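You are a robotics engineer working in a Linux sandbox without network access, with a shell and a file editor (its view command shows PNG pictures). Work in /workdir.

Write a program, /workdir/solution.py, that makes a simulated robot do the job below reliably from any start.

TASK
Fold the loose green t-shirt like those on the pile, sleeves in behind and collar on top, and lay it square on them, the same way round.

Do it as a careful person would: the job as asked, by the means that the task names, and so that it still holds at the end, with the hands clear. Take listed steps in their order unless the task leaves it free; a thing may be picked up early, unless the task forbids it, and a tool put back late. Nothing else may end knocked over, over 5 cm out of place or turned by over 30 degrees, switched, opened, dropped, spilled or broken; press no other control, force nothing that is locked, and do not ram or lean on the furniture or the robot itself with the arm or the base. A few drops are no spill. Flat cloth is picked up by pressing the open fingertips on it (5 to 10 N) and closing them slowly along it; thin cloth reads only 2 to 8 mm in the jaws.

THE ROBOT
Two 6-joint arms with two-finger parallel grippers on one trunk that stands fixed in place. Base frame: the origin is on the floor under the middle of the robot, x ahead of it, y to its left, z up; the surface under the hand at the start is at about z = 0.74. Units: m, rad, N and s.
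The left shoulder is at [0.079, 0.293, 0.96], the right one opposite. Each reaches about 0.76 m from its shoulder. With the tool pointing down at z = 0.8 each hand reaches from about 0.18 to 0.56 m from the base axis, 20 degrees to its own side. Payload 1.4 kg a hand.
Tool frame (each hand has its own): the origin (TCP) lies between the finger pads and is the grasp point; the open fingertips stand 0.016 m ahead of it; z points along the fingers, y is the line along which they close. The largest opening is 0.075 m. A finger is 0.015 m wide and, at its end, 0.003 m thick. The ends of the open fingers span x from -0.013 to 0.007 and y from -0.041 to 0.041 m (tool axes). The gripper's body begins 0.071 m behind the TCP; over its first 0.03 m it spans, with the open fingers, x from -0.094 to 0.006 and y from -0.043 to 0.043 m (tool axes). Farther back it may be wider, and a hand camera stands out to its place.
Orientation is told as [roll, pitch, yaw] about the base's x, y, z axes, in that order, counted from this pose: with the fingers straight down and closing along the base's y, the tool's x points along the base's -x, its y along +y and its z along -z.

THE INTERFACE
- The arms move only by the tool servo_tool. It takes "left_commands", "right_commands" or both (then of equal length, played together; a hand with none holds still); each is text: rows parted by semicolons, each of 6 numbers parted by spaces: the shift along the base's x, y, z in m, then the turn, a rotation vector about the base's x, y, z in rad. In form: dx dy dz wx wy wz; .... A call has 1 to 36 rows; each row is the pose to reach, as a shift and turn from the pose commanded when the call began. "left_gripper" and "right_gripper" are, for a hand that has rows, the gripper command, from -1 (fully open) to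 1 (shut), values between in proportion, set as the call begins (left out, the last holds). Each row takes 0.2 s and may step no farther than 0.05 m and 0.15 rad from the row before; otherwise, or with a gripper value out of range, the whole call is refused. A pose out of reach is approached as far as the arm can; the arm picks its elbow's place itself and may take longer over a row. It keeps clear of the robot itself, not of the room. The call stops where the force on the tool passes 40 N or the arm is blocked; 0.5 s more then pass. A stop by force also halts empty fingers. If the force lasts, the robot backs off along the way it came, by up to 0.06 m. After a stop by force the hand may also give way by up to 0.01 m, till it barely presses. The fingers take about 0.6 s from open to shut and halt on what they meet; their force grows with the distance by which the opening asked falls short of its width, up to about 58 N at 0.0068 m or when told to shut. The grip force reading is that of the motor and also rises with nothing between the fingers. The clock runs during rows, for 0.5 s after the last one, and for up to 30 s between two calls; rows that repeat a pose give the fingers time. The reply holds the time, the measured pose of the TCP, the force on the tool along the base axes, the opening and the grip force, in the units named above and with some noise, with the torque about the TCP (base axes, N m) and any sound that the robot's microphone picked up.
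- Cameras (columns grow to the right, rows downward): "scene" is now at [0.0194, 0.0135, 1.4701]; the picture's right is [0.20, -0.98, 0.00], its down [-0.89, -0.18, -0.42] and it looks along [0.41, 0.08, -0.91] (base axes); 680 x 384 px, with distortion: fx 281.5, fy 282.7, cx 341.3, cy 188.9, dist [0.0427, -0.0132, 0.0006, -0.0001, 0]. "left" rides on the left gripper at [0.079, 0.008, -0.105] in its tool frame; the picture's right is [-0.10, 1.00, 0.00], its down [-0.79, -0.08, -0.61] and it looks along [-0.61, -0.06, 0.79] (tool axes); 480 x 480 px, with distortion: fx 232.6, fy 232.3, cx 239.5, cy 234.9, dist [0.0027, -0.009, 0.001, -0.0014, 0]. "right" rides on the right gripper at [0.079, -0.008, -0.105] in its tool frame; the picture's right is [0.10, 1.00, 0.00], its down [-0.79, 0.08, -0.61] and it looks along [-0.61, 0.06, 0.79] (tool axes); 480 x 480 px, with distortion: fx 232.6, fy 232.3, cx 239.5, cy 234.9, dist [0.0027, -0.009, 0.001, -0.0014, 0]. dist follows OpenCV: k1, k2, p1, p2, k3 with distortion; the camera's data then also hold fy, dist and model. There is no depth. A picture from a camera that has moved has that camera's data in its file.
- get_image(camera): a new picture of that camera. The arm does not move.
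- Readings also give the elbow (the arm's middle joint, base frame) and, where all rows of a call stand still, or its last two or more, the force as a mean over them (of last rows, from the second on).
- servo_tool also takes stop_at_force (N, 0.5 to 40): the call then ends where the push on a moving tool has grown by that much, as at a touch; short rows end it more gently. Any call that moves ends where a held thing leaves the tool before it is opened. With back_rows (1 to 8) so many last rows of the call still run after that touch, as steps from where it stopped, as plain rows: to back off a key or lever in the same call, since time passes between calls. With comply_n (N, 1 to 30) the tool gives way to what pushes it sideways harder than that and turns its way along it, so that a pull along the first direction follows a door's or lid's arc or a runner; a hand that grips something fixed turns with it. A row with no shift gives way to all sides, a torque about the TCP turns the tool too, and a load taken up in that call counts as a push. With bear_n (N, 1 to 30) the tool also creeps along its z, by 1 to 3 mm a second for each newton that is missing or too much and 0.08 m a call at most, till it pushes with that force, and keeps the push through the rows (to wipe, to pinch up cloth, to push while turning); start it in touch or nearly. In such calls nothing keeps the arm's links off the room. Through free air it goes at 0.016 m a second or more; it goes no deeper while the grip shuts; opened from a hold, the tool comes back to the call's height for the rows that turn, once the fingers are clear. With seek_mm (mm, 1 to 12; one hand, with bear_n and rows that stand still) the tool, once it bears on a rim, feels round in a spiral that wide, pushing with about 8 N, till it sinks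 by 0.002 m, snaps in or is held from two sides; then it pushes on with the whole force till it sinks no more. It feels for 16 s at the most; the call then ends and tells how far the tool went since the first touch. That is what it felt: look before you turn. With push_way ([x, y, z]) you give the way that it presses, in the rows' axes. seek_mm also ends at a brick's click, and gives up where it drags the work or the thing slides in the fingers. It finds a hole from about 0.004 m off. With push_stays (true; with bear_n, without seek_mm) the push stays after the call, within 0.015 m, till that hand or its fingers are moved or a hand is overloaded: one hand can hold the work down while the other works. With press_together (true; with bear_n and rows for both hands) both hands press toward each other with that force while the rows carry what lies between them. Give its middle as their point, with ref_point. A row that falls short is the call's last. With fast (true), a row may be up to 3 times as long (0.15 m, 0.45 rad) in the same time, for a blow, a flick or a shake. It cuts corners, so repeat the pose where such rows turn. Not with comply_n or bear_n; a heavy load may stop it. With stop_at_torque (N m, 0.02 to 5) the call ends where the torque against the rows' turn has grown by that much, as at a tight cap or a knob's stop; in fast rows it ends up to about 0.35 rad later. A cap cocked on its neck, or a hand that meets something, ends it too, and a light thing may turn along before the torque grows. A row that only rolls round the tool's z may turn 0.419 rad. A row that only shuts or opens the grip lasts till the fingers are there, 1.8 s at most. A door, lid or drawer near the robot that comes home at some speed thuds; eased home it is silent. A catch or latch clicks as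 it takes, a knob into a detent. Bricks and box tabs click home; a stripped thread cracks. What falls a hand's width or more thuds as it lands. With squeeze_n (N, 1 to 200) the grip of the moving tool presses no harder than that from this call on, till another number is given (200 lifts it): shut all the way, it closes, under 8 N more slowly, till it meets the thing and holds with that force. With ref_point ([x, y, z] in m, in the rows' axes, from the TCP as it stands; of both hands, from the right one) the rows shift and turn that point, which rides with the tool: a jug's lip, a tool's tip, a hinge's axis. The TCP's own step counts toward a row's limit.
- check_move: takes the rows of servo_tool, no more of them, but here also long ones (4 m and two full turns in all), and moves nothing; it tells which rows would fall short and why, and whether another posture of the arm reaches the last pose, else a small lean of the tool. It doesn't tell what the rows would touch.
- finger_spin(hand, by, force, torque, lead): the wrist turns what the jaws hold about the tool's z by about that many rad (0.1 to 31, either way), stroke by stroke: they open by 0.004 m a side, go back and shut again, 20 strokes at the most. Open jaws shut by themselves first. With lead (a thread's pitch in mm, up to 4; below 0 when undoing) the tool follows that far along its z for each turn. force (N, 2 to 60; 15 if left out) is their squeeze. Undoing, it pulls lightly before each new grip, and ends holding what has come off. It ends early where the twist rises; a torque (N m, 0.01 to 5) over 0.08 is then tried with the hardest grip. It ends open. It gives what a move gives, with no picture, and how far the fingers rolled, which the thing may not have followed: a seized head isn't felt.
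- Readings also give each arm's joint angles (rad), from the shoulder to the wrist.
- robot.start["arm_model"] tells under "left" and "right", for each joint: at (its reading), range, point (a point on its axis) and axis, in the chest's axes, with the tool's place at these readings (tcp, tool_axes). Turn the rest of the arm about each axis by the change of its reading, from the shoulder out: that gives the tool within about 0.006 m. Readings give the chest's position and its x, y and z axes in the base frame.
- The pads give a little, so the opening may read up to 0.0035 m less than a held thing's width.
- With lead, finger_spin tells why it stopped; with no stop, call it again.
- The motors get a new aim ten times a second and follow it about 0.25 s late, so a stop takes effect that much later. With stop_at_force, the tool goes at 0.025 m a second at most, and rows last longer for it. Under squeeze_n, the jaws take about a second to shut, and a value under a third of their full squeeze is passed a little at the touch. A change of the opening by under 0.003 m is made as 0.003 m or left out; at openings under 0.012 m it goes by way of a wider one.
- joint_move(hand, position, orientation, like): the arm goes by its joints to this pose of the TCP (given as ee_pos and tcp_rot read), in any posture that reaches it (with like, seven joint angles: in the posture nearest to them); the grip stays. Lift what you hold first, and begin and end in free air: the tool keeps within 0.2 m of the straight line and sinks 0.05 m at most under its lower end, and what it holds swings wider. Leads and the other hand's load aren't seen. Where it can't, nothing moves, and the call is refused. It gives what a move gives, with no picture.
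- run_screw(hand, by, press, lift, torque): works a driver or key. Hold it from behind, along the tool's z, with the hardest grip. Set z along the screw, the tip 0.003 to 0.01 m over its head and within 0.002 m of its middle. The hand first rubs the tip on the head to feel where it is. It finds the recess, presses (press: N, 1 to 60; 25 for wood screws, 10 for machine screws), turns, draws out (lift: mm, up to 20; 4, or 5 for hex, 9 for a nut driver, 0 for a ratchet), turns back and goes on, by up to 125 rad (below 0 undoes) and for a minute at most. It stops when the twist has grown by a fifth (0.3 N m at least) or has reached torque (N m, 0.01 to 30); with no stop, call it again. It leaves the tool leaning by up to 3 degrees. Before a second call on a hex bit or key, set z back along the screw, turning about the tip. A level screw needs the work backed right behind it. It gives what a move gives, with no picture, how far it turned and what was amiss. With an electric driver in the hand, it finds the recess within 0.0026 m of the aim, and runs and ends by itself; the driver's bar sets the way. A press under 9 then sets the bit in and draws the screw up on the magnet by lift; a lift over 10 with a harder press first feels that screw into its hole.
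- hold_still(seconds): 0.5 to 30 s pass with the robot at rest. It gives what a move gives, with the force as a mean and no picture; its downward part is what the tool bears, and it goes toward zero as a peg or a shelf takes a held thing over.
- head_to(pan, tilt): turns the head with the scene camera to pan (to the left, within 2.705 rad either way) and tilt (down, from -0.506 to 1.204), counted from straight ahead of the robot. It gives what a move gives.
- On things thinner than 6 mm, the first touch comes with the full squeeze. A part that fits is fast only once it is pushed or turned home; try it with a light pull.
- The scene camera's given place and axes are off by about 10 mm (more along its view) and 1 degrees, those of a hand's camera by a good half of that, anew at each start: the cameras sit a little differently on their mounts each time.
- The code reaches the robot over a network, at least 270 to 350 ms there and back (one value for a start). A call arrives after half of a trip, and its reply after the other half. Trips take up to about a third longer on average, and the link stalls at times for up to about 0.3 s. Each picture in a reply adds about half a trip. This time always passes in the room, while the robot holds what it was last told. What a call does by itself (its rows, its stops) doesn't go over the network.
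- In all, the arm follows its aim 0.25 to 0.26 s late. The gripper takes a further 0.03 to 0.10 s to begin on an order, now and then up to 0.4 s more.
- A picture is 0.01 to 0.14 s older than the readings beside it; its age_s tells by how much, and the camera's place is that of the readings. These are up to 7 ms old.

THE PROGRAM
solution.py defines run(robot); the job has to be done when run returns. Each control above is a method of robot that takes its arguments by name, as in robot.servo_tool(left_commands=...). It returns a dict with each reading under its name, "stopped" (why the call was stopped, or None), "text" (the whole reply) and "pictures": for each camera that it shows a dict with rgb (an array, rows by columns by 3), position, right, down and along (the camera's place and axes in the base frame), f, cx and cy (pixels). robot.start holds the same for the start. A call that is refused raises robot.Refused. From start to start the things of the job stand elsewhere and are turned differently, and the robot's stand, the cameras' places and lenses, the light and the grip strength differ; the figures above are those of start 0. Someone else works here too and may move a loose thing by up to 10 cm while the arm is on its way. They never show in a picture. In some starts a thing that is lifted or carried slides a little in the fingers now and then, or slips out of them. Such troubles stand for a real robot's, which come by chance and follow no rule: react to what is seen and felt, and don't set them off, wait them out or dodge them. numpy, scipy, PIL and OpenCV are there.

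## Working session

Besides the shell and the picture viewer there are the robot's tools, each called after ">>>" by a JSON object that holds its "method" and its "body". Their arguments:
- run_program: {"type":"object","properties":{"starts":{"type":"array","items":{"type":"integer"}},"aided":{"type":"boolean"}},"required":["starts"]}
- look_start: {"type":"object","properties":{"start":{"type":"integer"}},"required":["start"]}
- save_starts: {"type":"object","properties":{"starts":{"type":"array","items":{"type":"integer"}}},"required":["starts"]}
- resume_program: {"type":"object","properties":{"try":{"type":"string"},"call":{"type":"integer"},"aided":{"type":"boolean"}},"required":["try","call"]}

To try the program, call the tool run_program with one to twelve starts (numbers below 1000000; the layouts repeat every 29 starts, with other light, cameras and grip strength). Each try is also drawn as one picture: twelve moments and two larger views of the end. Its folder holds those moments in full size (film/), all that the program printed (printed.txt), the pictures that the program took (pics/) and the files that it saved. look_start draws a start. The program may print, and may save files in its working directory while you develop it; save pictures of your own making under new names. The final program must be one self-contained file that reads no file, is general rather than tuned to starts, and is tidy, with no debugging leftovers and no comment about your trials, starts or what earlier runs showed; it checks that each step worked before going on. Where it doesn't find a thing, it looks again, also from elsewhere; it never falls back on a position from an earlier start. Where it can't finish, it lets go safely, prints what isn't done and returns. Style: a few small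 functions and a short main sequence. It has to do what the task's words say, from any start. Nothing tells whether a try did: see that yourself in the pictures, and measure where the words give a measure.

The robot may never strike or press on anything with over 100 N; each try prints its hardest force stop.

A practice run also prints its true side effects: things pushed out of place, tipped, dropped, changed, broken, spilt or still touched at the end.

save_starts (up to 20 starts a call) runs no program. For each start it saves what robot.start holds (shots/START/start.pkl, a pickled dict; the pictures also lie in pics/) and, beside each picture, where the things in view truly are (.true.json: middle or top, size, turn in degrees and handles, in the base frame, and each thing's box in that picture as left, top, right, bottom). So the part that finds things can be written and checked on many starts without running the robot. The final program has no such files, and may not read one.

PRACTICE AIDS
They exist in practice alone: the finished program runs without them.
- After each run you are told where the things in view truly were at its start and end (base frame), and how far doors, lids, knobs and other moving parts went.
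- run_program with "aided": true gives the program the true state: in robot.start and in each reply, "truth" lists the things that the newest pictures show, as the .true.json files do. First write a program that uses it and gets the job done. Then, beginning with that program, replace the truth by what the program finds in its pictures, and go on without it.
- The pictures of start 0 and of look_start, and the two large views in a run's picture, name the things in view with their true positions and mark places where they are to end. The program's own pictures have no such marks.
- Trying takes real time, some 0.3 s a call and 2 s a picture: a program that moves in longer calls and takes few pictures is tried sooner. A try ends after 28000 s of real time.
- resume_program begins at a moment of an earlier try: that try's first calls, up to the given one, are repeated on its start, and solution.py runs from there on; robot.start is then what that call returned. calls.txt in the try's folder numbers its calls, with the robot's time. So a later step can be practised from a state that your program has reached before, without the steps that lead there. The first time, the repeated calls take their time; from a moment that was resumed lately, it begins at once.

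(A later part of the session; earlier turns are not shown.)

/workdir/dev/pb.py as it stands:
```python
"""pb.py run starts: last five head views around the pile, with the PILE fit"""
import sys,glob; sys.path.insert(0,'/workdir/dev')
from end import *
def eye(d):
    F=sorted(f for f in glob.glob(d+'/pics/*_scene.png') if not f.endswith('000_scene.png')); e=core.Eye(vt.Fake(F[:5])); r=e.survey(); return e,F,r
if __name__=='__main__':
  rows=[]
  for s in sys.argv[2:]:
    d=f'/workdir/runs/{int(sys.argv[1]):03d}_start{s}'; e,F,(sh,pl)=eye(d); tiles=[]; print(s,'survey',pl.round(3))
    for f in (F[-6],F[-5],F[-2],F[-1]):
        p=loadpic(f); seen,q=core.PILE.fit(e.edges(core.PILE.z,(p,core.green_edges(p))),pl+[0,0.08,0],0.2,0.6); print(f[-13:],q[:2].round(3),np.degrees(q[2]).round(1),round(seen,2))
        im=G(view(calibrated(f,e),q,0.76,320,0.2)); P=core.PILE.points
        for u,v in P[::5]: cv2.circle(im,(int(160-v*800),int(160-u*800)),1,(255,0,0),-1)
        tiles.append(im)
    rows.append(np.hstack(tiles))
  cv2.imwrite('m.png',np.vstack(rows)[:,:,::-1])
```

```bash
cd /workdir && ls runs | tail -15 && python3 dev/topv.py 54 178 180 149 151 145 159 158 156 176 175 169 177
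```

```text
053_start178
053_start179
053_start180
054_start145
054_start149
054_start151
054_start156
054_start158
054_start159
054_start169
054_start175
054_start176
054_start177
054_start178
054_start180
178 L  26  104  105  108  109   28 | R -98   38 -104 -109 -113 -109 | width 221 neck [114. -16.]
180 L  11  109  117  123  128    8 | R -98   63 -104 -103 -100  -94 | width 231 neck [116.  30.]
149 L  -2   88   93   99  102   -9 | R -24   28 -119 -119 -120  nan | width 221 neck [121.  -8.]
151 L  -4   99  102  104  106   -1 | R  10   43 -108 -107 -103  -98 | width 213 neck [103.   1.]
145 L  34  109  111  113  115   10 | R   6   58 -103 -104 -106 -101 | width 220 neck [121. -16.]
159 L  29  104  109  114  107   21 | R -26   21 -114 -122 -125 -126 | width 239 neck [110. -17.]
158 L  35   95  102  103  105   88 | R -23   32 -113 -112 -110 -106 | width 217 neck [107.  -3.]
156 L   7   96  100  104  104   12 | R -19   21 -111 -111 -115 -114 | width 218 neck [117.   2.]
176 L  35  111  115  120  119   22 | R nan  -94  -98 -100 -103  nan | width 222 neck [110.  -6.]
175 L  63  101  105  109  110   79 | R  11 -102 -106 -105 -103   13 | width 215 neck [117.   9.]
169 L  33  102  104  113  116   11 | R  10 -101 -105 -104 -102   11 | width 220 neck [112.  -3.]
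177 L   9   96   98   99  100    1 | R   8 -114 -114 -112 -116    4 | width 215 neck [117.  -7.]
```

```bash
cd /workdir && cat dev/core.py
```

```text
"""Fold the loose t-shirt, sleeves behind and collar on top, and lay it square on the pile.

A pose on the table is (x, y, heading); the heading points from hem to collar. In a pose's own
axes, u runs toward the collar and v to the left. Hand positions are those of the fingertips.
"""
from contextlib import suppress

import cv2
import numpy as np
from scipy.optimize import least_squares
from scipy.spatial import cKDTree
from scipy.spatial.transform import Rotation

HANDS = ("left", "right")
SIDE = {"left": 1, "right": -1}
UP = np.array([0.0, 0.0, 1.0])
DOWN = np.diag([-1.0, 1.0, -1.0])       # tool axes with the fingers straight down
TIP = np.array([0.0, 0.0, 0.016])       # fingertips in the tool frame
TABLE, PILE_TOP = 0.74, 0.781
PLATE = (0.17, 0.44, 0.90)              # front, half width and top of the robot's plate, with a margin
LOWEST = {"left": 0.758, "right": 0.795}  # for the hand's body and camera; the right one passes over the pile

# What it costs to turn a hand about its closing line, about the height of a pinched ridge, and about its length.
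FREE, LEVEL, HOLDING = (1, 2, 1.5), (1, 2, 12), (4, 2, 1)

# Half outlines of the shirt, (u from the hem, v), and the outline of the pile as the head sees it.
COLLAR = [(0.4885, 0.068), (0.4995, 0.058), (0.4885, 0.035), (0.4835, 0)]
OPEN = [(0, 0), (0, 0.182), (0.2945, 0.182), (0.281, 0.219), (0.381, 0.281), (0.4505, 0.166)] + COLLAR
FIRST = [(0, 0), (0, 0.093), (0.25, 0.085), (0.48, 0.086)] + COLLAR
TUCKED = [(0, 0), (0, 0.096), (0.25, 0.093), (0.476, 0.099)] + COLLAR
STACK = [(-0.129, 0), (-0.111, 0.102), (0, 0.105), (0.078, 0.109), (0.119, 0.079), (0.116, -0.03),
         (0.107, -0.097), (0.083, -0.117), (-0.02, -0.116), (-0.101, -0.106), (-0.121, -0.073)]
WAIST = 0.247                           # the cross fold, from the hem: the origin of the shirt's pose
PACKET = (0.244, 0.215)                 # length and width of a folded shirt
WIDE, PINCH, LOOSE, GRIP = 0.074, 0.064, 0.025, -1      # openings of the fingers; GRIP shuts them hard

# The hands on the cross fold: how far from its middle they take it, and how far each leans to leave the other room.
HOLD, LEANS = 0.051, (0.72, -0.35)
# Their way up from the table, and down onto the pile: u, height, tautness and toe.
LIFTING = [(0, 0.04, -0.014, 0.125), (0, 0.13, -0.014, 0.25), (0, 0.3, -0.014, 0.25)]
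LANDING = [(0.103, 0.26, -0.004, 0.2), (0.103, 0.22, -0.004, 0.2), (0.083, 0.19, -0.004, 0.2),
           (0.043, 0.145, -0.004, 0.2), (-0.002, 0.1, -0.003, 0.18), (-0.064, 0.05, 0.002, 0.14),
           (-0.093, 0.035, 0.008, 0.05), (-0.093, 0.022, 0.012, 0)]


class Trouble(Exception):
    """A step did not work."""


# ---------------------------------------------------------------- geometry

def turn(vector):
    return cv2.Rodrigues(np.asarray(vector, float))[0]


def unit(vector):
    return vector / np.sqrt(vector @ vector)


def turn_between(a, b):
    return Rotation.from_matrix(b @ a.T).as_rotvec()


def tool(yaw, lean=0.0):
    """Tool axes: fingers down, then leaning forward about their closing line, then yawed."""
    return turn([0, 0, yaw]) @ turn([0, -lean, 0]) @ DOWN


def spot(pose, u, v, z):
    c, s = np.cos(pose[2]), np.sin(pose[2])
    return np.stack(np.broadcast_arrays(pose[0] + c * u - s * v, pose[1] + s * u + c * v, z), -1)


def own_axes(pose, points):
    c, s = np.cos(pose[2]), np.sin(pose[2])
    return (points[:, :2] - pose[:2]) @ np.array([[c, -s], [s, c]])


def apart(a, b):
    """About how far the edges of a thing at two poses lie apart."""
    return np.linalg.norm((a - b) * [1, 1, 0.12])


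def between(a, b, step, spin):
    """Poses (position, axes) from just after a up to b, at most step and spin apart."""
    w = turn_between(a[1], b[1])
    n = int(max(np.linalg.norm(b[0] - a[0]) / step, np.linalg.norm(w) / spin) - 1e-6) + 1
    return n, lambda k: (a[0] + (b[0] - a[0]) * k, turn(w * k) @ a[1])


def eased(rows):
    """Every fourth row, but closer together at both ends, for a soft start and stop."""
    picks, k, stride = [], 0, 0
    while k < len(rows):
        stride = min(stride + 1, 4, int(np.sqrt(2 * (len(rows) - k) + 0.25) - 0.5))
        k += stride
        picks.append(rows[k - 1])
    return picks


def subdivide(path, step, spin):
    """Fill in a path, a list of {hand: (position, axes)}; its first entry is left out."""
    out = []
    for a, b in zip(path, path[1:]):
        legs = {hand: between(a[hand], b[hand], step, spin) for hand in b}
        n = max(count for count, _ in legs.values())
        out += [{hand: at(k / n) for hand, (_, at) in legs.items()} for k in range(1, n + 1)]
    return out


# ---------------------------------------------------------------- arms

class Arm:
    """One arm's limits, and the angles by which its wrist's joints stand off their readings."""

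    def __init__(self, hand, offsets=(0, 0, 0)):
        self.hand, self.offsets = hand, np.array(offsets, float)
        self.shoulder = np.array([0.06, 0.3 * SIDE[hand], 0.96])
        ahead = self.shoulder + [0.3, 0, -0.1]              # here the fingertips are where they are read
        self.shift = ahead - self.bent(ahead, DOWN, self.offsets)[0]

    def wrist(self, tip, rot):
        """The wrist's middle, the level way out to it from the shoulder, and the way its first link points."""
        middle = tip - rot @ [0.044, 0, 0.1824]
        out = unit((middle - self.shoulder) * [1, 1, 0])
        return middle, out, unit((rot[:, 2] @ out) * out + rot[2, 2] * UP)

    def bent(self, tip, rot, angles):
        """The pose after the wrist's roll, yaw and pitch joints have turned by these angles."""
        middle, out, link = self.wrist(tip, rot)
        across = np.array([-out[1], out[0], 0])
        joints = (middle, rot[:, 2]), (middle, (link @ out) * UP - link[2] * out), (middle - 0.074 * link, across)
        for (point, axis), angle in zip(joints, angles):
            about = turn(axis * angle)
            tip, rot = point + about @ (tip - point), about @ rot
        return tip, rot

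    def actual(self, tip, rot):
        tip, rot = self.bent(tip, rot, self.offsets)
        return tip + self.shift, rot

    def reading(self, tip, rot):
        return self.bent(tip - self.shift, rot, -self.offsets)

    def room(self, tip, rot, gap):
        """Margins of a pose to the arm's limits, the robot's plate and the table."""
        parts = [(0, s * (gap / 2 + 0.033), -0.085) for s in (1, -1)]
        parts += [(-0.094, s * max(0.043, gap / 2 + 0.027), -0.087) for s in (1, -1)]
        parts += [(0.09, s * 0.015, -0.121) for s in (1, -1)]
        parts = tip + np.array(parts) @ rot.T
        plate = (np.stack([parts[:, 0], abs(parts[:, 1]), parts[:, 2]], 1) - PLATE).max(1)
        tip, rot = self.reading(tip, rot)
        middle, out, link = self.wrist(tip, rot)
        joint = middle - 0.074 * link - self.shoulder
        x, z = joint @ out - 0.02, joint[2]
        span = np.hypot(x, z)
        forearm = np.arctan2(z, x) - np.arccos(np.clip((span ** 2 - 0.0062) / (0.504 * span), -1, 1))
        pitch = forearm - np.arctan2(link[2], link @ out) - 0.243
        axis = link[2] * out - (link @ out) * UP
        roll = np.arctan2(axis @ rot[:, 1], axis @ rot[:, 0])
        to_other_arm = np.hypot(*(middle - self.shoulder * [1, -1, 1])[:2]) - 0.18
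        return np.r_[0.1 * (0.495 - span), 0.509 - span, 0.1 * (1.47 - abs(pitch)), 0.1 * (1.97 - abs(roll)),
                     plate, parts[:, 2] - LOWEST[self.hand], to_other_arm]

    def feasible(self, tip, rot, gap, costs):
        """The pose with the orientation nearest to rot that the arm can take."""
        if self.room(tip, rot, gap).min() >= 0:
            return tip, rot
        along = unit(np.cross(rot[:, 1], UP))
        axes, cost = np.array([rot[:, 1], np.cross(along, rot[:, 1]), along]), 0.006 * np.array(costs)

        def residual(w):
            return np.r_[cost * w, np.minimum(self.room(tip, turn(w @ axes) @ rot, gap), 0)]
        return tip, turn(least_squares(residual, np.zeros(3), method="lm", xtol=1e-3, ftol=1e-3).x @ axes) @ rot


def bearing(force):
    return dict(bear_n=force, push_way=[0, 0, -1])


class Arms:
    """Moves both arms. A place is (fingertips, tool axes); a path is a list of {hand: place}."""

    def __init__(self, robot):
        self.robot, self.state = robot, dict(robot.start)
        self.model = {hand: Arm(hand) for hand in HANDS}
        self.gap = dict.fromkeys(HANDS, WIDE)

    def read(self, hand):
        rot = Rotation.from_euler("xyz", self.state[hand + "_tcp_rot"]).as_matrix() @ DOWN
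        return self.state[hand + "_ee_pos"] + rot @ TIP, rot

    def here(self, hands=HANDS):
        return {hand: self.model[hand].actual(*self.read(hand)) for hand in hands}

    def play(self, rows, gap=None, **options):
        """One call, with places as the motors read them."""
        for hand in rows[0]:
            tip, rot = self.read(hand)
            places = [row[hand] for row in rows]
            steps = [np.r_[p - r @ TIP - (tip - rot @ TIP), turn_between(rot, r)] for p, r in places]
            options[hand + "_commands"] = ";".join(" ".join(f"{x:.5f}" for x in step) for step in steps)
            if gap is not None:
                options[hand + "_gripper"] = float(np.clip(1 - (gap + 0.002) / 0.03825, -1, 1))
                self.gap[hand] = gap
        try:
            reply = self.robot.servo_tool(**options)
        except self.robot.Refused as refusal:
            raise Trouble(f"a move was refused ({refusal})") from refusal
        self.state.update(reply)
        if reply["stopped"]:
            raise Trouble(f"a move was stopped ({reply['stopped']})")

    def stay(self, hands=HANDS, rows=1, gap=None, **options):
        self.play([{hand: self.read(hand) for hand in hands}] * rows, gap, **options)

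    def move(self, path, step=0.046, gap=None, hold=0, costs=FREE, **options):
        """Follow a path, tilting each hand as far as its reach and the surroundings call for."""
        def possible(rows):
            return [{hand: self.model[hand].feasible(*place, max(self.gap[hand] if gap is None else gap, 0.015), costs)
                     for hand, place in row.items()} for row in rows]
        start = [self.here(path[0])]
        rows = start + possible(eased(subdivide(start + possible(path), step / 4, 0.033)))
        rows = [{hand: self.model[hand].reading(*place) for hand, place in row.items()} for row in rows]
        rows = subdivide(rows + rows[-1:] * hold, 0.047, 0.145)
        for k in range(0, len(rows), 36):
            self.play(rows[k:k + 36], gap, **options)
        if not options and self.miss(rows[-1]) > 0.025:
            self.play(subdivide([{hand: self.read(hand) for hand in rows[-1]}, rows[-1]], 0.03, 0.145)[:36])
            if self.miss(rows[-1]) > 0.04:
                raise Trouble("a hand could not reach its place")

    def shortfall(self, places, gap):
        """By how much places lie beyond what the arms can take."""
        return -sum(np.minimum(self.model[hand].room(*place, gap), 0).sum() for hand, place in places.items())

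    def miss(self, places):
        return max(np.linalg.norm(self.read(hand)[0] - tip) for hand, (tip, _) in places.items())

    def press(self, places, force):
        """Set the fingertips down on the cloth and let them bear on it."""
        self.move([{hand: (tip + 0.012 * UP, rot) for hand, (tip, rot) in places.items()}], step=0.02,
                  costs=LEVEL if min(self.gap[hand] for hand in places) > 0 else FREE)
        for rows in (6, 2, 2):
            self.stay(places, rows, **bearing(force))
            if all(self.state[hand + "_force"][2] > 0.6 * force for hand in places):
                return

    def withdraw(self):
        """Set down what the hands hold, lift them, and take them out of the head's view of the work."""
        if GRIP in self.gap.values():
            lowered = {hand: (np.minimum(tip, [1, 1, 0.81]), rot) for hand, (tip, rot) in self.here().items()}
            with suppress(Trouble):
                self.move([lowered], step=0.02)
            self.stay(gap=LOOSE)
        rest = {"left": (np.array([0.27, 0.55, 0.92]), tool(0.8)), "right": (np.array([0.25, -0.62, 0.95]), tool(-0.8))}
        lifted = {}
        for hand, (tip, rot) in self.here().items():
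            toward = (self.model[hand].shoulder - tip) * [0.03 * (tip[0] > 0.3), 0.03, 0]
            lifted[hand] = tip + toward + UP * np.clip(0.87 - tip[2], 0, 0.07), rot
        path = [lifted, rest]
        if lifted["left"][0][1] < -0.05:                    # from over the pile, go round the robot's plate
            path.insert(1, {"left": (np.array([0.36, 0.02, 0.92]), tool(-0.8, 0.5)), "right": rest["right"]})
        self.move(path)


# ---------------------------------------------------------------- vision

class Shape:
    """A closed outline that runs from its near end up the left side, seen at height z.
    The real edges may stray from it by give."""

    def __init__(self, corners, z, give=0.012):
        corners = np.array(corners, float)
        points, normals = [], []
        for a, b in zip(corners, np.roll(corners, -1, 0)):
            length = np.linalg.norm(b - a)
            for k in np.arange(0.001, length, 0.002):
                points.append(a + (b - a) * k / length)
                normals.append(np.array([a[1] - b[1], b[0] - a[0]]) / length)
        self.z, self.give, self.points, self.normals = z, give, np.array(points), np.array(normals)
        self.tree = cKDTree(self.points)

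    def at(self, pose, every=1):
        return spot(pose, *self.points[::every].T, self.z)[..., :2]

    def outside(self, pose, points):
        """How far each point lies outside of the outline (below 0: inside)."""
        own = own_axes(pose, points)
        distance, i = self.tree.query(own)
        across = ((own - self.points[i]) * self.normals[i]).sum(1)
        return np.where(distance < 0.004, across, np.sign(across) * distance)

    def search(self, points, guess, span, swing):
        """The pose within span and swing of the guess that puts most of the outline on the points."""
        corner = guess[:2] - 0.75
        grid = np.ones((300, 300), np.uint8)
        grid[tuple(np.clip((points[:, :2] - corner) / 0.005, 0, 299).astype(int).T)] = 0
        near = np.exp(-np.minimum(cv2.distanceTransform(grid, cv2.DIST_L2, 3) / 2, 9) ** 2)
        shifts = np.arange(-span, span + 0.001, 0.01)
        cells = np.round(shifts / 0.005).astype(int)
        found = []
        for angle in np.arange(-swing, swing + 0.001, 0.04):
            i, j = ((self.at(guess + [0, 0, angle], 10) - corner) / 0.005).astype(int).T
            score = near[i + cells[:, None, None], j + cells[None, :, None]].mean(2)
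            a, b = np.unravel_index(score.argmax(), score.shape)
            found.append((score[a, b], shifts[a], shifts[b], angle))
        return guess + max(found)[1:]

    def fit(self, points, guess, span, swing):
        """The share of the outline that is seen at the best pose, and that pose."""
< truncated lines 312-411 >
...n, axes = camera(picture)
        return landed(origin + axes @ mount[:3], rays @ (axes @ turn(mount[3:])).T, z)

    def find(self, shapes, guess, span=0.12, swing=0.4):
        """Which of the shapes lies near the guess, and its pose. If too little shows, look again from elsewhere."""
        for head in self.TURNS + (None,):
            fits = {shape: shape.fit(self.edges(shape.z), guess, span, swing) for shape in shapes}
            shape = max(shapes, key=lambda shape: fits[shape][0])
            if fits[shape][0] > 0.55:
                return shape, fits[shape][1]
            self.look(head)
        raise Trouble("the pile is not in view" if PILE in shapes else "the shirt is not in view, or does not lie flat")

    def find_shirt(self, shapes=(FLAT, HALF_DONE, STRIP)):
        return self.find(shapes, (0.47, 0.08, 0.55), span=0.3, swing=1.55)

    def survey(self):
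        """Find the flat shirt and the pile, and learn how the camera sits on its mount:
        the shirt has to come out in one and the same place from every turn of the head."""
        views = [self.look(head) for head in self.TURNS]
        _, shirt = self.find_shirt([FLAT])
        views = [(p, rays[abs(FLAT.outside(shirt, self.edges(FLAT.z, (p, rays)))) < 0.05][::2]) for p, rays in views]

        def residual(x):
            edges = np.vstack([self.edges(FLAT.z, view, x[3:9]) for view in views])
            return np.r_[FLAT.outside(x, edges) - x[9], 0.01 * x[3:9]]
        x = np.r_[shirt, np.zeros(7)]
        for scale in (0.005, 0.001):
            x = least_squares(residual, x, loss="cauchy", f_scale=scale, max_nfev=12).x
        self.mount = x[3:9]
        _, shirt = self.find([FLAT], x[:3])
        points = self.edges(PILE.z)
        rest = points[(FLAT.outside(shirt, points) > 0.03) & (np.hypot(*points[:, :2].T) < 1)]
        guess = np.median(rest, 0) if len(rest) else spot(shirt, 0, -0.45, 0)
        return shirt, self.find([PILE], (*guess[:2], 0), swing=1.2)[1]

    def moved(self, shape, pose):
        """Whether green shows beside a shape where there was none at the last look: the arms can only hide it."""
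        now = self.edges(shape.z, self.glance())
        now = now[abs(shape.outside(pose, now) - 0.06) < 0.05]
        return np.sum(cKDTree(self.edges(shape.z)).query(now)[0] > 0.012) > 25

    def overhang(self, pile):
        """How far green cloth reaches beyond the pile's edges, at whatever height of the pile it may lie."""
        heights = [self.edges(z) for z in (TABLE, PILE_TOP, PILE_TOP + 0.025)]
        beyond = np.min([(abs(own_axes(pile, points)) - np.divide(PACKET, 2)).max(1) for points in heights], 0)
        return np.percentile(np.r_[beyond[beyond < 0.6], 0], 98)


def calibrate(arms, eye, shirt, pile):
    """Learn each wrist's offsets from three looks at the flat shirt; if they fail, try again from higher up."""
    looks = (0.45, (0.29, 0.01), (-1.2, -1.0)), (0.3, (0.2, -0.2), (-0.4, 0.4)), (0.45, (0.01, -0.27), (1.2, 1.4))
    for z in (0.92, 0.95, 0.98):
        found = {hand: [] for hand in HANDS}
        for x, sideways, yaws in looks:
            each = zip(HANDS, sideways, yaws)
            arms.move([{hand: (np.array([x, shirt[1] + y, z]), tool(yaw)) for hand, y, yaw in each}], hold=1)
            for hand in HANDS:
                picture = arms.robot.get_image(camera=hand)["pictures"][hand]
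                found[hand] += wrist_offsets(hand, arms.read(hand), picture, shirt, pile)
        arms.model.update({hand: Arm(hand, np.median(found[hand], 0)) for hand in HANDS if found[hand]})
        arms.withdraw()
        eye.look()
        before, (_, shirt) = shirt, eye.find_shirt([FLAT])
        if all(found.values()) and apart(shirt, before) < 0.005:
            return


# ---------------------------------------------------------------- cloth on the table

def hover(arms, eye, shape, pose, places, gap):
    """Bring the hands just over their places on the cloth, and make sure that it still lies there."""
    def approach():
        above = [{hand: (np.r_[tip[:2], z], rot) for hand, (tip, rot) in places.items()} for z in (0.83, 0.775)]
        arms.move(above, gap=gap, costs=LEVEL if gap else FREE)
    approach()
    if eye.moved(shape, pose):
        arms.withdraw()
        eye.look()
        if apart(eye.find([shape], pose)[1], pose) > 0.008:
            raise Trouble("the shirt was moved")
        approach()


def slide(arms, eye, shape, pose, goal):
    """Turn and shift the shirt on the table under the fingertips, which draw apart to keep it taut."""
    if shape is FLAT:       # shut fingers on opposite corners, on a curve that keeps the hem off the robot
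        grips, gap, spread, swerve = np.array([(0.17, 0.15), (-0.2, -0.14)]), 0, 0.015, np.array([0.01, 0.03, 0])
    else:                   # open fingers astride the middle, so that they hold the sides folded under
        grips, gap, spread, swerve = np.array([(0.155, 0.008), (-0.19, -0.012)]), WIDE, 0.005, np.zeros(3)

    def hands_at(k, heights):
        now = pose + k * (goal - pose) + np.sin(np.pi * k) * swerve * (goal[2] - pose[2])
        stretch = spread * np.sqrt(k) * unit(grips[0] - grips[1])
        each = zip(HANDS, grips, heights)
        return {hand: (spot(now, *(grip + SIDE[hand] * stretch), z), tool(now[2])) for hand, grip, z in each}
    places = hands_at(0, [shape.z - 0.003] * 2)
    hover(arms, eye, shape, pose, places, gap)
    arms.press(places, 5)
    path = [hands_at(k, [tip[2] for tip, _ in arms.here().values()]) for k in np.linspace(0, 1, 13)]
    travel = sum(max(np.linalg.norm(a[hand][0] - b[hand][0]) for hand in HANDS) for a, b in zip(path, path[1:]))
    arms.move(path[1:], step=max(travel / 28, 0.014), costs=LEVEL if gap else FREE, **bearing(5))


def pinch(arms, places, thickness):
    """Gather the cloth under each hand into a ridge, till every layer is between the fingers."""
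    for attempt in range(3):
        if attempt:
            arms.move([{hand: (tip + 0.035 * UP, rot) for hand, (tip, rot) in places.items()}], gap=WIDE, costs=LEVEL)
        arms.press(places, 8)
        arms.stay(places, gap=GRIP, **bearing(8))
        places = {hand: place for hand, place in places.items() if arms.state[hand + "_finger_gap"] < thickness}
        if not places:
            return
    if any(arms.state[hand + "_finger_gap"] < thickness / 2 for hand in places):
        raise Trouble("the fingers could not pinch the cloth")


def fold_side(arms, eye, shape, pose):
    """Lift the shirt by a fold line till that side hangs, and lay it down again so that the side goes under."""
    side, line, end = FOLDS[shape]

    def hands_at(inward=0.0, z=0.0, pull=0.006):
        each = zip(HANDS, (0.435, 0.03), np.subtract(line, inward), np.broadcast_to(z, 2))
        return {hand: (spot(pose, u - WAIST + SIDE[hand] * pull, side * v, TABLE + z), tool(pose[2]))
                for hand, u, v, z in each}
    hover(arms, eye, shape, pose, hands_at(pull=0), PINCH)
    pinch(arms, hands_at(pull=0), 0.002)
    lift = (0.03, 0.032), (0.08, 0.115), ((0.165, 0.15), (0.2, 0.17))
    lay = ((0.14, 0.125), (0.14, 0.125)), (0.09 + end, 0.07), (0.04 + end, 0.022), (end, 0.014)
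    arms.move([hands_at(*point) for point in lift], step=0.03, hold=1)
    arms.move([hands_at(*point) for point in lay], step=0.02)
    arms.stay(gap=LOOSE)


# ---------------------------------------------------------------- the packet

def carrying(pose, u, z, taut=0.0, toe=0.0, tilt=0.0):
    """The hands on the cross fold of the packet. Tilting together about the fold does not twist it;
    toe bends its ends down, which draws the hanging edges in."""
    def axes(side, lean):
        return turn([0, 0, pose[2]]) @ turn([-side * toe, 0, 0]) @ turn([0, -tilt, 0]) @ tool(-np.pi / 2, lean)
    return {hand: (spot(pose, u, SIDE[hand] * (HOLD + taut), z), axes(SIDE[hand], lean))
            for hand, lean in zip(HANDS, LEANS)}


def easiest(arms, *where):
    """The carrying hands, tilted as far as their reach calls for."""
    tilt = min(np.arange(-0.3, 1.21, 0.1), key=lambda t: 0.02 * abs(t) + arms.shortfall(carrying(*where, t), LOOSE))
    return carrying(*where, tilt)


def landing(arms, pile):
    return [easiest(arms, pile, u, PILE_TOP + z, taut, toe) for u, z, taut, toe in LANDING]


def pick_up(arms, eye, pose):
    """Lift the strip by its waist, so that it hangs doubled."""
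    places = carrying(pose, 0, TABLE + 0.005)
    hover(arms, eye, STRIP, pose, places, PINCH)
    pinch(arms, places, 0.0045)
    arms.move([easiest(arms, pose, u, TABLE + z, taut, toe) for u, z, taut, toe in LIFTING], step=0.03, costs=HOLDING)


def lay_on_pile(arms, eye, pile):
    """Hang the packet over the pile's far edge, and lay it down toward the near one."""
    for _ in range(3):
        path = landing(arms, pile.pose)
        arms.move(path[:1], step=0.04, hold=1, costs=HOLDING)
        seen, pose = PILE.fit(eye.edges(PILE.z, eye.glance()), pile.pose, 0.12, 0.4)
        if seen < 0.5 or apart(pose, pile.pose) < 0.022:
            break
        pile.pose = pose
    if any(arms.state[hand + "_finger_gap"] < 0.002 for hand in HANDS):
        raise Trouble("the shirt slipped out of the fingers")
    arms.move(path[1:], step=0.02, hold=1, costs=HOLDING)
    arms.stay(gap=LOOSE)
    arms.withdraw()
    eye.look()
    if eye.overhang(pile.pose) > 0.025:
        raise Trouble("the shirt juts out beyond the pile")


# ---------------------------------------------------------------- the pile

def steered(pose, goal):
    """The push toward a goal that the pile will follow: how far it goes along its own u and v, and its turn."""
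    du, dv = own_axes(np.r_[pose[:2], (pose[2] + goal[2]) / 2], goal[None])[0]
    most = np.array([0.4, 1, 3]) * abs(dv)
    return np.clip([du, dv, goal[2] - pose[2]], -most, most)


def pushed(pose, push):
    return np.r_[spot(pose + [0, 0, push[2] / 2], *push[:2], 0)[:2], pose[2] + push[2]]


class Pile:
    """Where the pile stands. If the arms do not reach over it, it is pushed nearer, and back afterwards."""

    def __init__(self, arms, eye, pose):
        self.arms, self.eye, self.pose, self.pushes = arms, eye, pose, np.zeros(3)

    def find(self):
        self.pose = self.eye.find([PILE], self.pose)[1]

    def strain(self, pose):
        return max(self.arms.shortfall(places, LOOSE) for places in landing(self.arms, pose))

    def in_reach(self):
        return self.strain(self.pose) < 0.02

    def nearest_in_reach(self):
        if self.in_reach():
            return self.pose
        best = np.clip(self.pose, [0.34, -1, -0.15], [0.42, 1, 0.1])
        ways = np.arange(0.05, max(-0.24 - self.pose[1], 0.06), 0.02)
        poses = [pushed(self.pose, steered(self.pose, best + [0, y, 0])) for y in ways]
        return min(poses, key=lambda pose: self.strain(pose) + 0.1 * pose[1])

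    def push(self, goal):
        """Push it sideways by its lowest shirt, with the right hand's body turned away from it.
        The fingertips go as near to the line of the table's drag as the arm has room for."""
        start, push = self.pose, steered(self.pose, goal)
        way = np.sign(push[1])
        drag = np.clip((0.0144 * push[2] - way * 0.11 * push[0]) / push[1], -0.05, 0.05)
        side = PILE.points[PILE.points[:, 1] * way < -0.09]

        def at(u, k, clear=0.03, z=0.011):
            near, far = np.interp([u - WIDE / 2, u + WIDE / 2], *side[np.argsort(side[:, 0])].T)
            pose = pushed(start, k * push)
            rot = tool(pose[2] + (far - near) / WIDE - way * np.pi / 2, -0.2)
            return {"right": (spot(pose, u, (near + far) / 2 + way * (0.003 - clear), TABLE + z), rot)}

        def effort(u):
            return 6 * (u - drag) ** 2 + sum(self.arms.shortfall(at(u, k), WIDE) for k in (0, 1))
        u = min(np.linspace(-0.05, 0.05, 21), key=effort)
        self.arms.move([at(u, 0, z=z) for z in (0.16, 0.04)], gap=WIDE, costs=LEVEL)
        try:
            self.arms.move([at(u, 0)] + [at(u, k, clear=0) for k in np.linspace(0, 1, 5)], step=0.012, costs=LEVEL)
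            self.arms.move([at(u, 1, z=z) for z in (0.015, 0.16)], costs=LEVEL)
        finally:
            self.arms.withdraw()
            self.eye.look()
            self.pose = self.eye.find([PILE], (start + pushed(start, push)) / 2, span=0.2, swing=0.6)[1]
            self.pushes += self.pose - start

    def put_back(self):
        """Undo the pushes, but stop short of where the top shirt would touch the robot."""
        home = self.pose - self.pushes
        home[0] += max(PLATE[0] - 0.002 - PILE.at(home)[:, 0].min(), 0)
        for _ in range(2):
            if steered(self.pose, home)[1] < -0.02:
                self.push(home)
                if self.eye.overhang(self.pose) > 0.025:
                    print("The shirt does not lie square on the pile.")
        if np.hypot(*self.pushes[:2]) > 0.05:
            print("The pile is not back in its place.")


# ---------------------------------------------------------------- the job

def work_place(shape, pile):
    """Where the shirt has to lie for its next fold, clear of the pile. For the sides its collar points to the left,
    so that each arm has one end of a fold line in reach; for the cross fold it points ahead again."""
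    if shape is STRIP:
        return np.array([0.45, np.clip(PILE.at(pile.nearest_in_reach())[:, 1].max() + 0.23, 0.02, 0.07), 0.45])
    return np.array([0.47 if shape is FLAT else 0.44, np.clip(PILE.at(pile.pose)[:, 1].max() + 0.33, 0.14, 0.18), 1.52])


def fold(arms, eye, pile):
    """Do whichever step the last look calls for, till the folded shirt hangs from the hands."""
    for _ in range(14):
        pile.find()
        shape, pose = eye.find_shirt()
        goal = work_place(shape, pile)
        try:
            if np.any(abs(pose - goal) > [0.04, 0.05, 0.25]):
                slide(arms, eye, shape, pose, goal)
            elif shape is not STRIP:
                fold_side(arms, eye, shape, pose)
            elif not pile.in_reach():
                pile.push(pile.nearest_in_reach())
            else:
                return pick_up(arms, eye, pose)
        except Trouble as trouble:
            print(f"Looking again, since {trouble}.")
        arms.withdraw()
        eye.look()
    raise Trouble("a step failed again and again")


def run(robot):
    arms, eye, pile = Arms(robot), Eye(robot), None
    try:
        arms.withdraw()
        shirt, place = eye.survey()
        calibrate(arms, eye, shirt, place)
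        pile = Pile(arms, eye, place)
        fold(arms, eye, pile)
        lay_on_pile(arms, eye, pile)
    except Trouble as trouble:
        print(f"The shirt does not lie folded on the pile as it should: {trouble}.")
    try:
        arms.withdraw()
        if pile:
            pile.put_back()
    except Trouble as trouble:
        print(f"The hands are not clear, or the pile is not back in its place: {trouble}.")
```

View /workdir/dev/m.png

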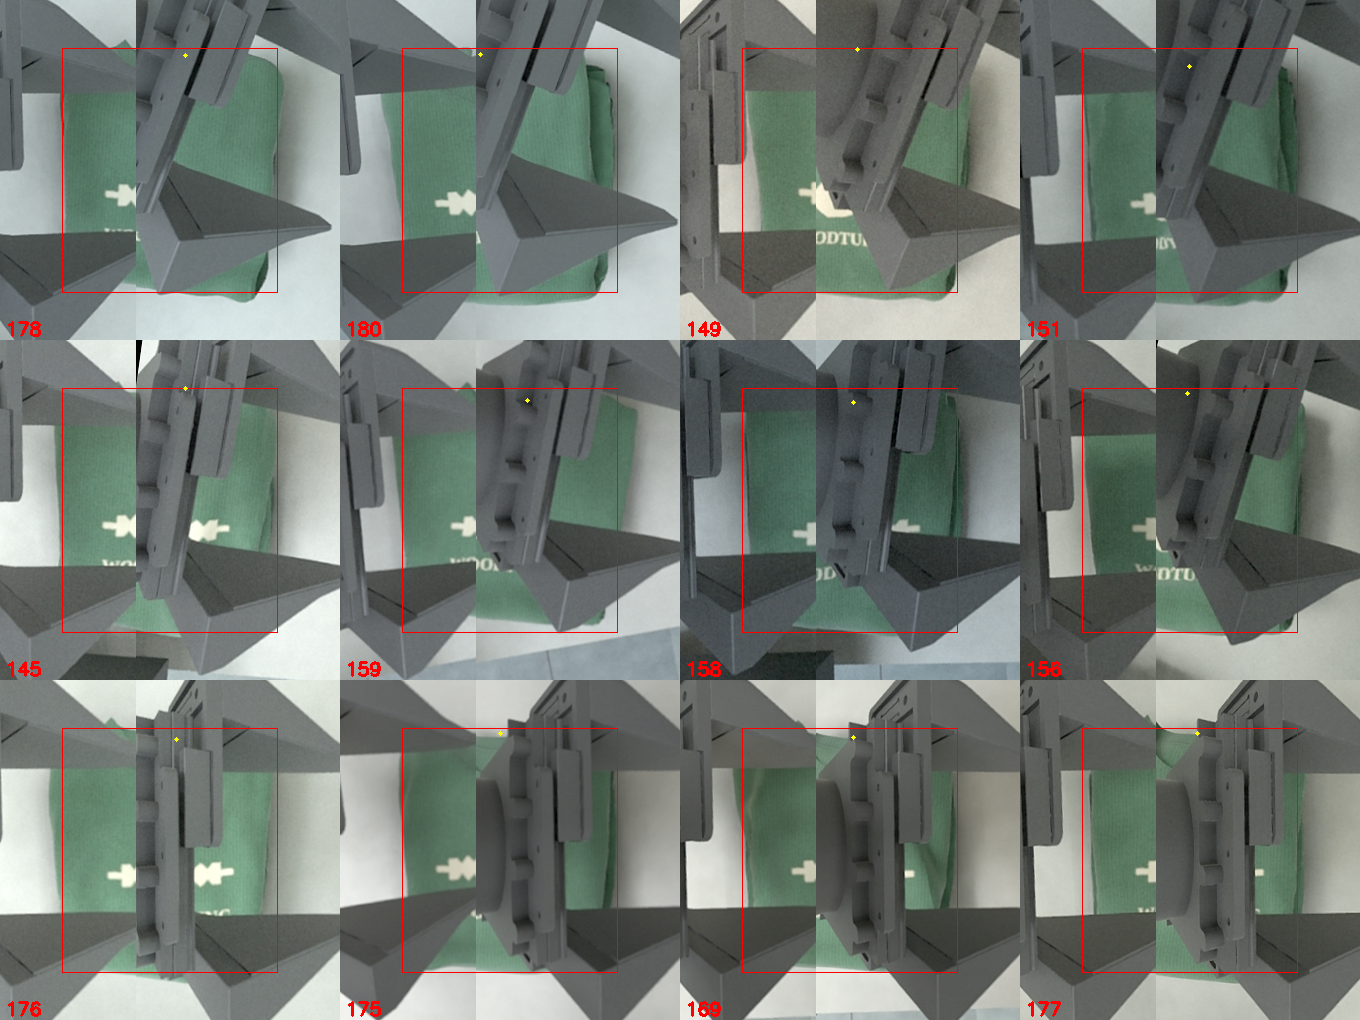

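```bash
cd /workdir && sed -n 305,415p dev/core.py; cat dev/topv.py; cat dev/top.py; cat runs/054_start156/printed.txt; ls runs/054_start156
```

```text
            score = near[i + cells[:, None, None], j + cells[None, :, None]].mean(2)
            a, b = np.unravel_index(score.argmax(), score.shape)
            found.append((score[a, b], shifts[a], shifts[b], angle))
        return guess + max(found)[1:]

    def fit(self, points, guess, span, swing):
        """The share of the outline that is seen at the best pose, and that pose."""
        pose = self.search(points, np.asarray(guess, float), span, swing)
        for _ in range(2):
            close = points[abs(self.outside(pose, points)) < self.give + 0.014]
            if len(close) < 20:
                return 0.0, pose
            pose = least_squares(self.outside, pose, args=(close,), loss="cauchy", f_scale=self.give, max_nfev=15).x
        return np.mean(cKDTree(close[:, :2]).query(self.at(pose))[0] < 0.015), pose


def shirt_shape(left, right, *more):
    return Shape([(u - WAIST, v) for u, v in left + [(u, -v) for u, v in right[-2:0:-1]]], *more)


FLAT = shirt_shape(OPEN, OPEN, 0.743)
HALF_DONE = shirt_shape(FIRST, OPEN, 0.744, 0.02)
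STRIP = shirt_shape(TUCKED, TUCKED, 0.747, 0.022)
PILE = Shape(STACK, 0.76)

# The next fold of a side: which side, its line's v at the shoulder and at the hem, and how far inward it is laid down.
FOLDS = {FLAT: (1, (0.099, 0.095), -0.02), HALF_DONE: (-1, (0.102, 0.092), 0.004)}


def green_edges(picture, on_table=False):
    """Viewing rays, in the camera's axes, of the outer edges of all green cloth in a picture.
    With on_table, only those that border on the light table."""
    rgb = cv2.GaussianBlur(picture["rgb"].astype(np.float32), (0, 0), 0.6)
    light = rgb.sum(2)
    rgb = cv2.resize(rgb / np.median(rgb[light > np.percentile(light, 75)], 0) + 0.02, None, fx=3, fy=3)
    green = (rgb[..., 0] < 0.83 * rgb[..., 1]) & (rgb[..., 2] < 0.95 * rgb[..., 1])
    green = cv2.morphologyEx(green.astype(np.uint8), cv2.MORPH_OPEN, np.ones((5, 5), np.uint8))
    outlines = cv2.findContours(green, cv2.RETR_EXTERNAL, cv2.CHAIN_APPROX_NONE)[0]
    pixels = np.vstack([np.zeros((0, 2), int)] + [c[::4, 0] for c in outlines if cv2.contourArea(c) > 2000])
    if on_table:
        high, low = (near(light, np.ones((7, 7)))[tuple(pixels.T[::-1] // 3)] for near in (cv2.dilate, cv2.erode))
        pixels = pixels[high > np.maximum(0.62 * np.percentile(light, 90), 1.35 * low)]
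    if not len(pixels):
        return np.zeros((0, 3))
    lens = np.array([[picture["f"], 0, picture["cx"]], [0, picture["fy"], picture["cy"]], [0, 0, 1]])
    rays = cv2.undistortPoints((pixels[:, None] - 1) / 3, lens, np.array(picture["dist"], float))[:, 0]
    return np.c_[rays, np.ones(len(rays))]


def camera(picture):
    return np.array(picture["position"]), np.array([picture["right"], picture["down"], picture["along"]]).T


def landed(origin, rays, z):
    """Where rays (base axes) come down to height z."""
    return origin + rays * (z - origin[2]) / np.minimum(rays[:, 2:], -0.01)


def wrist_offsets(hand, place, picture, shirt, pile):
    """The wrist's offsets with which a hand's camera sees the flat shirt where it lies: a list of one, or of none."""
    origin, axes = camera(picture)
    rays = green_edges(picture, on_table=True)[::3] @ axes.T
    rays /= np.linalg.norm(rays, axis=1, keepdims=True)

    def misses(x, rays):
        tip, rot = Arm(hand, x[:3]).actual(*place)
        about = rot @ place[1].T
        eye = tip + about @ (origin - place[0]) + x[3:6]
        points = landed(eye, rays @ about.T, FLAT.z)
        return FLAT.outside(shirt, points) / np.linalg.norm(points - eye, axis=1) - x[6]
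    x = np.zeros(7)
    off_pile = PILE.outside(pile, landed(origin, rays, PILE.z)) > 0.06
    rays = rays[off_pile & (rays[:, 2] < -0.4) & (abs(misses(x, rays)) < 0.17)]
    if len(rays) < 50:
        return []
    for scale, stiff in ((0.04, 30), (0.015, 10), (0.006, 2), (0.002, 0.3)):
        def residual(x):
            miss = misses(x, rays) / scale
            softened = np.sign(miss) * np.sqrt(np.log1p(miss ** 2)) * scale
            return np.r_[softened, 0.02 * x[:3], 0.3 * stiff * x[3:6], stiff * x[6]]
        x = least_squares(residual, x, max_nfev=12).x
    good = np.mean(abs(misses(x, rays)) < 0.008) > 0.7 and np.linalg.norm(x[3:6]) < 0.035 and abs(x[:3]).max() < 0.2
    return [x[:3]] if good else []


class Eye:
    """The head's camera. A view is a picture with its green edges."""
    TURNS = ((-0.2, 0.85), (-0.7, 1.15), (0.5, 1.15), (0.0, 1.1))      # pan and tilt; the last is for the work

    def __init__(self, robot):
        self.robot, self.mount, self.view = robot, np.zeros(6), None

    def glance(self):
        picture = self.robot.get_image(camera="scene")["pictures"]["scene"]
        return picture, green_edges(picture)

    def look(self, head=None):
        if head:
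            self.robot.head_to(pan=head[0], tilt=head[1])
        self.view = self.glance()
        return self.view

    def edges(self, z, view=None, mount=None):
        """Where the edges in a view (else that of the last look) lie, taken to be at height z."""
        picture, rays = view or self.view
        mount = self.mount if mount is None else mount
        origin, axes = camera(picture)
        return landed(origin + axes @ mount[:3], rays @ (axes @ turn(mount[3:])).T, z)

    def find(self, shapes, guess, span=0.12, swing=0.4):
        """Which of the shapes lies near the guess, and its pose. If too little shows, look again from elsewhere."""
"""topv.py run starts: hand-camera views from above the right and left edges, in the true pile's axes"""
import sys,glob; sys.path.insert(0,'/workdir/dev')
from end import *
run=int(sys.argv[1]); N=340; H=0.17; tiles=[]; k=N/2/H/1000
def green(im):
    r=cv2.GaussianBlur(im.astype(np.float32),(0,0),1); L=r.sum(2); r=r/np.median(r[L>np.percentile(L,85)],0)+0.02
    return ((r[...,0]<0.85*r[...,1])&(r[...,2]<0.97*r[...,1])&(L>20))
for s in sys.argv[2:]:
    d=f'/workdir/runs/{run:03d}_start{s}'; pile=true_pile(d,s); t=last_truth(d); C=[np.array(ast.literal_eval(l[10:])) for l in open(d+'/log.txt') if l.startswith('   topcam')]
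    F=sorted(glob.glob(d+'/pics/*_right.png'))[-2:]; n=core.own_axes(pile,np.array([t['neck']]))[0]*1000; ims=[]; txt=f'{s:>3}'
    for f,c in zip(F,C):
        p=loadpic(f); p['position']=c[:3]; p['right'],p['down'],p['along']=c[3:].reshape(3,3).T
        ims.append(view(p,pile,0.787,N,H))
    im=np.hstack([ims[1][:,:N//2-int(35*k)],ims[0][:,N//2-int(35*k):]]); 
    E=[]
    for j,sg in ((1,1),(0,-1)):
        g=cv2.morphologyEx(green(ims[j]).astype(np.uint8),cv2.MORPH_OPEN,np.ones((5,5),np.uint8)); row=[]
        for u in (-90,-45,0,45,75,100):
            x=np.nonzero(g[int(N/2-u*k)])[0]; v=(N/2-x-0.5)/k; row.append(sg*(sg*v).max() if len(v) else np.nan)
        E.append(row); txt+=(' L' if sg>0 else ' | R')+' '.join('%4.0f'%v for v in row)
    print(txt,'| width %.0f'%(np.nanmax(E[0])-np.nanmin(E[1])),'neck',n.round())
    im=G(im); cv2.rectangle(im,(int(N/2-107.5*k),int(N/2-122*k)),(int(N/2+107.5*k),int(N/2+122*k)),(255,0,0),1)
    cv2.circle(im,(int(N/2-n[1]*k),int(N/2-n[0]*k)),2,(255,255,0),-1); cv2.putText(im,s,(5,N-5),0,0.6,(255,0,0),2); tiles.append(im)
while len(tiles)%4: tiles.append(tiles[0]*0)
cv2.imwrite('/workdir/dev/m.png',np.vstack([np.hstack(tiles[i:i+4]) for i in range(0,len(tiles),4)])[:,:,::-1])
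_pb=Pile.put_back
def put_back(self):
    _pb(self); arms=self.arms
    for u,v in ((0.02,-0.11),(0.02,0.11)):
        rot=tool(self.pose[2]+np.pi/2,-0.95); tip=spot(self.pose,u,v,1.05)-rot@(np.array([0.079,-0.008,-0.105])-TIP)
        arms.move([{"right":(tip,rot)}],hold=2,gap=WIDE)
        p=arms.robot.get_image(camera="right")["pictures"]["right"]; o,A=camera(p); r=arms.read("right"); t,R=arms.model["right"].actual(*r); B=R@r[1].T
        log("   topcam",(t+B@(o-r[0])).round(4).tolist()+(B@A).round(5).ravel().tolist())
Pile.put_back=put_back
calls.txt
film
film.png
log.txt
pics
printed.txt
solution.py
```

```bash
cd /workdir && cp dev/core.py solution.py && cmp solution.py dev/core_053.py && cmp solution.py runs/053_start169/solution.py && echo same; grep -n -i "push\|pile" runs/054_start156/log.txt | head -20; cat dev/end2.py; tail -5 dev/piles.txt
```

```text
same
6:   pile [0.328, -0.374, 34.0]
10:   pile [0.328, -0.374, 34.0]
14:   pile [0.328, -0.374, 34.0]
18:   pile [0.328, -0.374, 34.0]
21:   fit ['PILE'] [ 0.3274 -0.3712] 34.4 seen 1.0
30:   pile [0.328, -0.374, 34.0]
33:   pile [0.328, -0.374, 34.0]
37:   pile [0.328, -0.374, 34.0]
40:   pile [0.328, -0.374, 34.0]
44:   pile [0.328, -0.374, 34.0]
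47:   fit ['PILE'] [ 0.3274 -0.3713] 34.3 seen 1.0
54:   pile [0.328, -0.374, 34.0]
62:   pile [0.328, -0.374, 34.0]
63:   fit ['PILE'] [ 0.3273 -0.3712] 34.4 seen 1.0
70:   pile [0.328, -0.374, 34.0]
80:   pile [0.328, -0.374, 34.0]
81:   fit ['PILE'] [ 0.3274 -0.3713] 34.5 seen 1.0
88:   pile [0.328, -0.374, 34.0]
98:   pile [0.328, -0.374, 34.0]
99:   fit ['PILE'] [ 0.3274 -0.3713] 34.3 seen 1.0
"""end2.py run starts: like end.py, for runs without log"""
import sys,glob; sys.path.insert(0,'/workdir/dev')
from pb import *
from multiprocessing import Pool
run=int(sys.argv[1]); N=320
def one(s):
    d=f'/workdir/runs/{run:03d}_start{s}'; e,F,_=eye(d); pile=vt.truth(int(s)%29)[1]
    for l in open('/workdir/dev/piles.txt'):
        w=l.split()
        if w[0]==s: pile=np.array([float(w[1]),float(w[2]),np.radians(float(w[3])+90)])
    im=view(calibrated(F[-1],e),pile,0.80,N,0.18); c=mask(im)[:,0]; uv=(N/2-c[:,::-1]-0.5)*360/N
    w=lambda u:(lambda q:'%4.0f/%4.0f'%(q.max(),q.min()) if len(q) else '   -    ')(uv[abs(uv[:,0]-u)<12,1])
    t=f'{s:>3} v@-80 {w(-80)} @0 {w(0)} @75 {w(75)} far {uv[:,0].max():3.0f}'
    im=G(im); k=N/0.36; cv2.rectangle(im,(int(N/2-0.1075*k),int(N/2-0.122*k)),(int(N/2+0.1075*k),int(N/2+0.122*k)),(255,0,0),1)
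    cv2.putText(im,s,(5,N-5),0,0.6,(255,0,0),2); return t,im
with Pool(4) as p: R=p.map(one,sys.argv[2:])
for t,_ in R: print(t)
tiles=[im for _,im in R]
while len(tiles)%4: tiles.append(tiles[0]*0)
cv2.imwrite('/workdir/dev/m.png',np.vstack([np.hstack(tiles[i:i+4]) for i in range(0,len(tiles),4)])[:,:,::-1])
171 0.323 -0.362 -72
173 0.418 -0.431 -72
174 0.297 -0.416 -85
178 0.451 -0.464 -71
180 0.379 -0.394 -60
```

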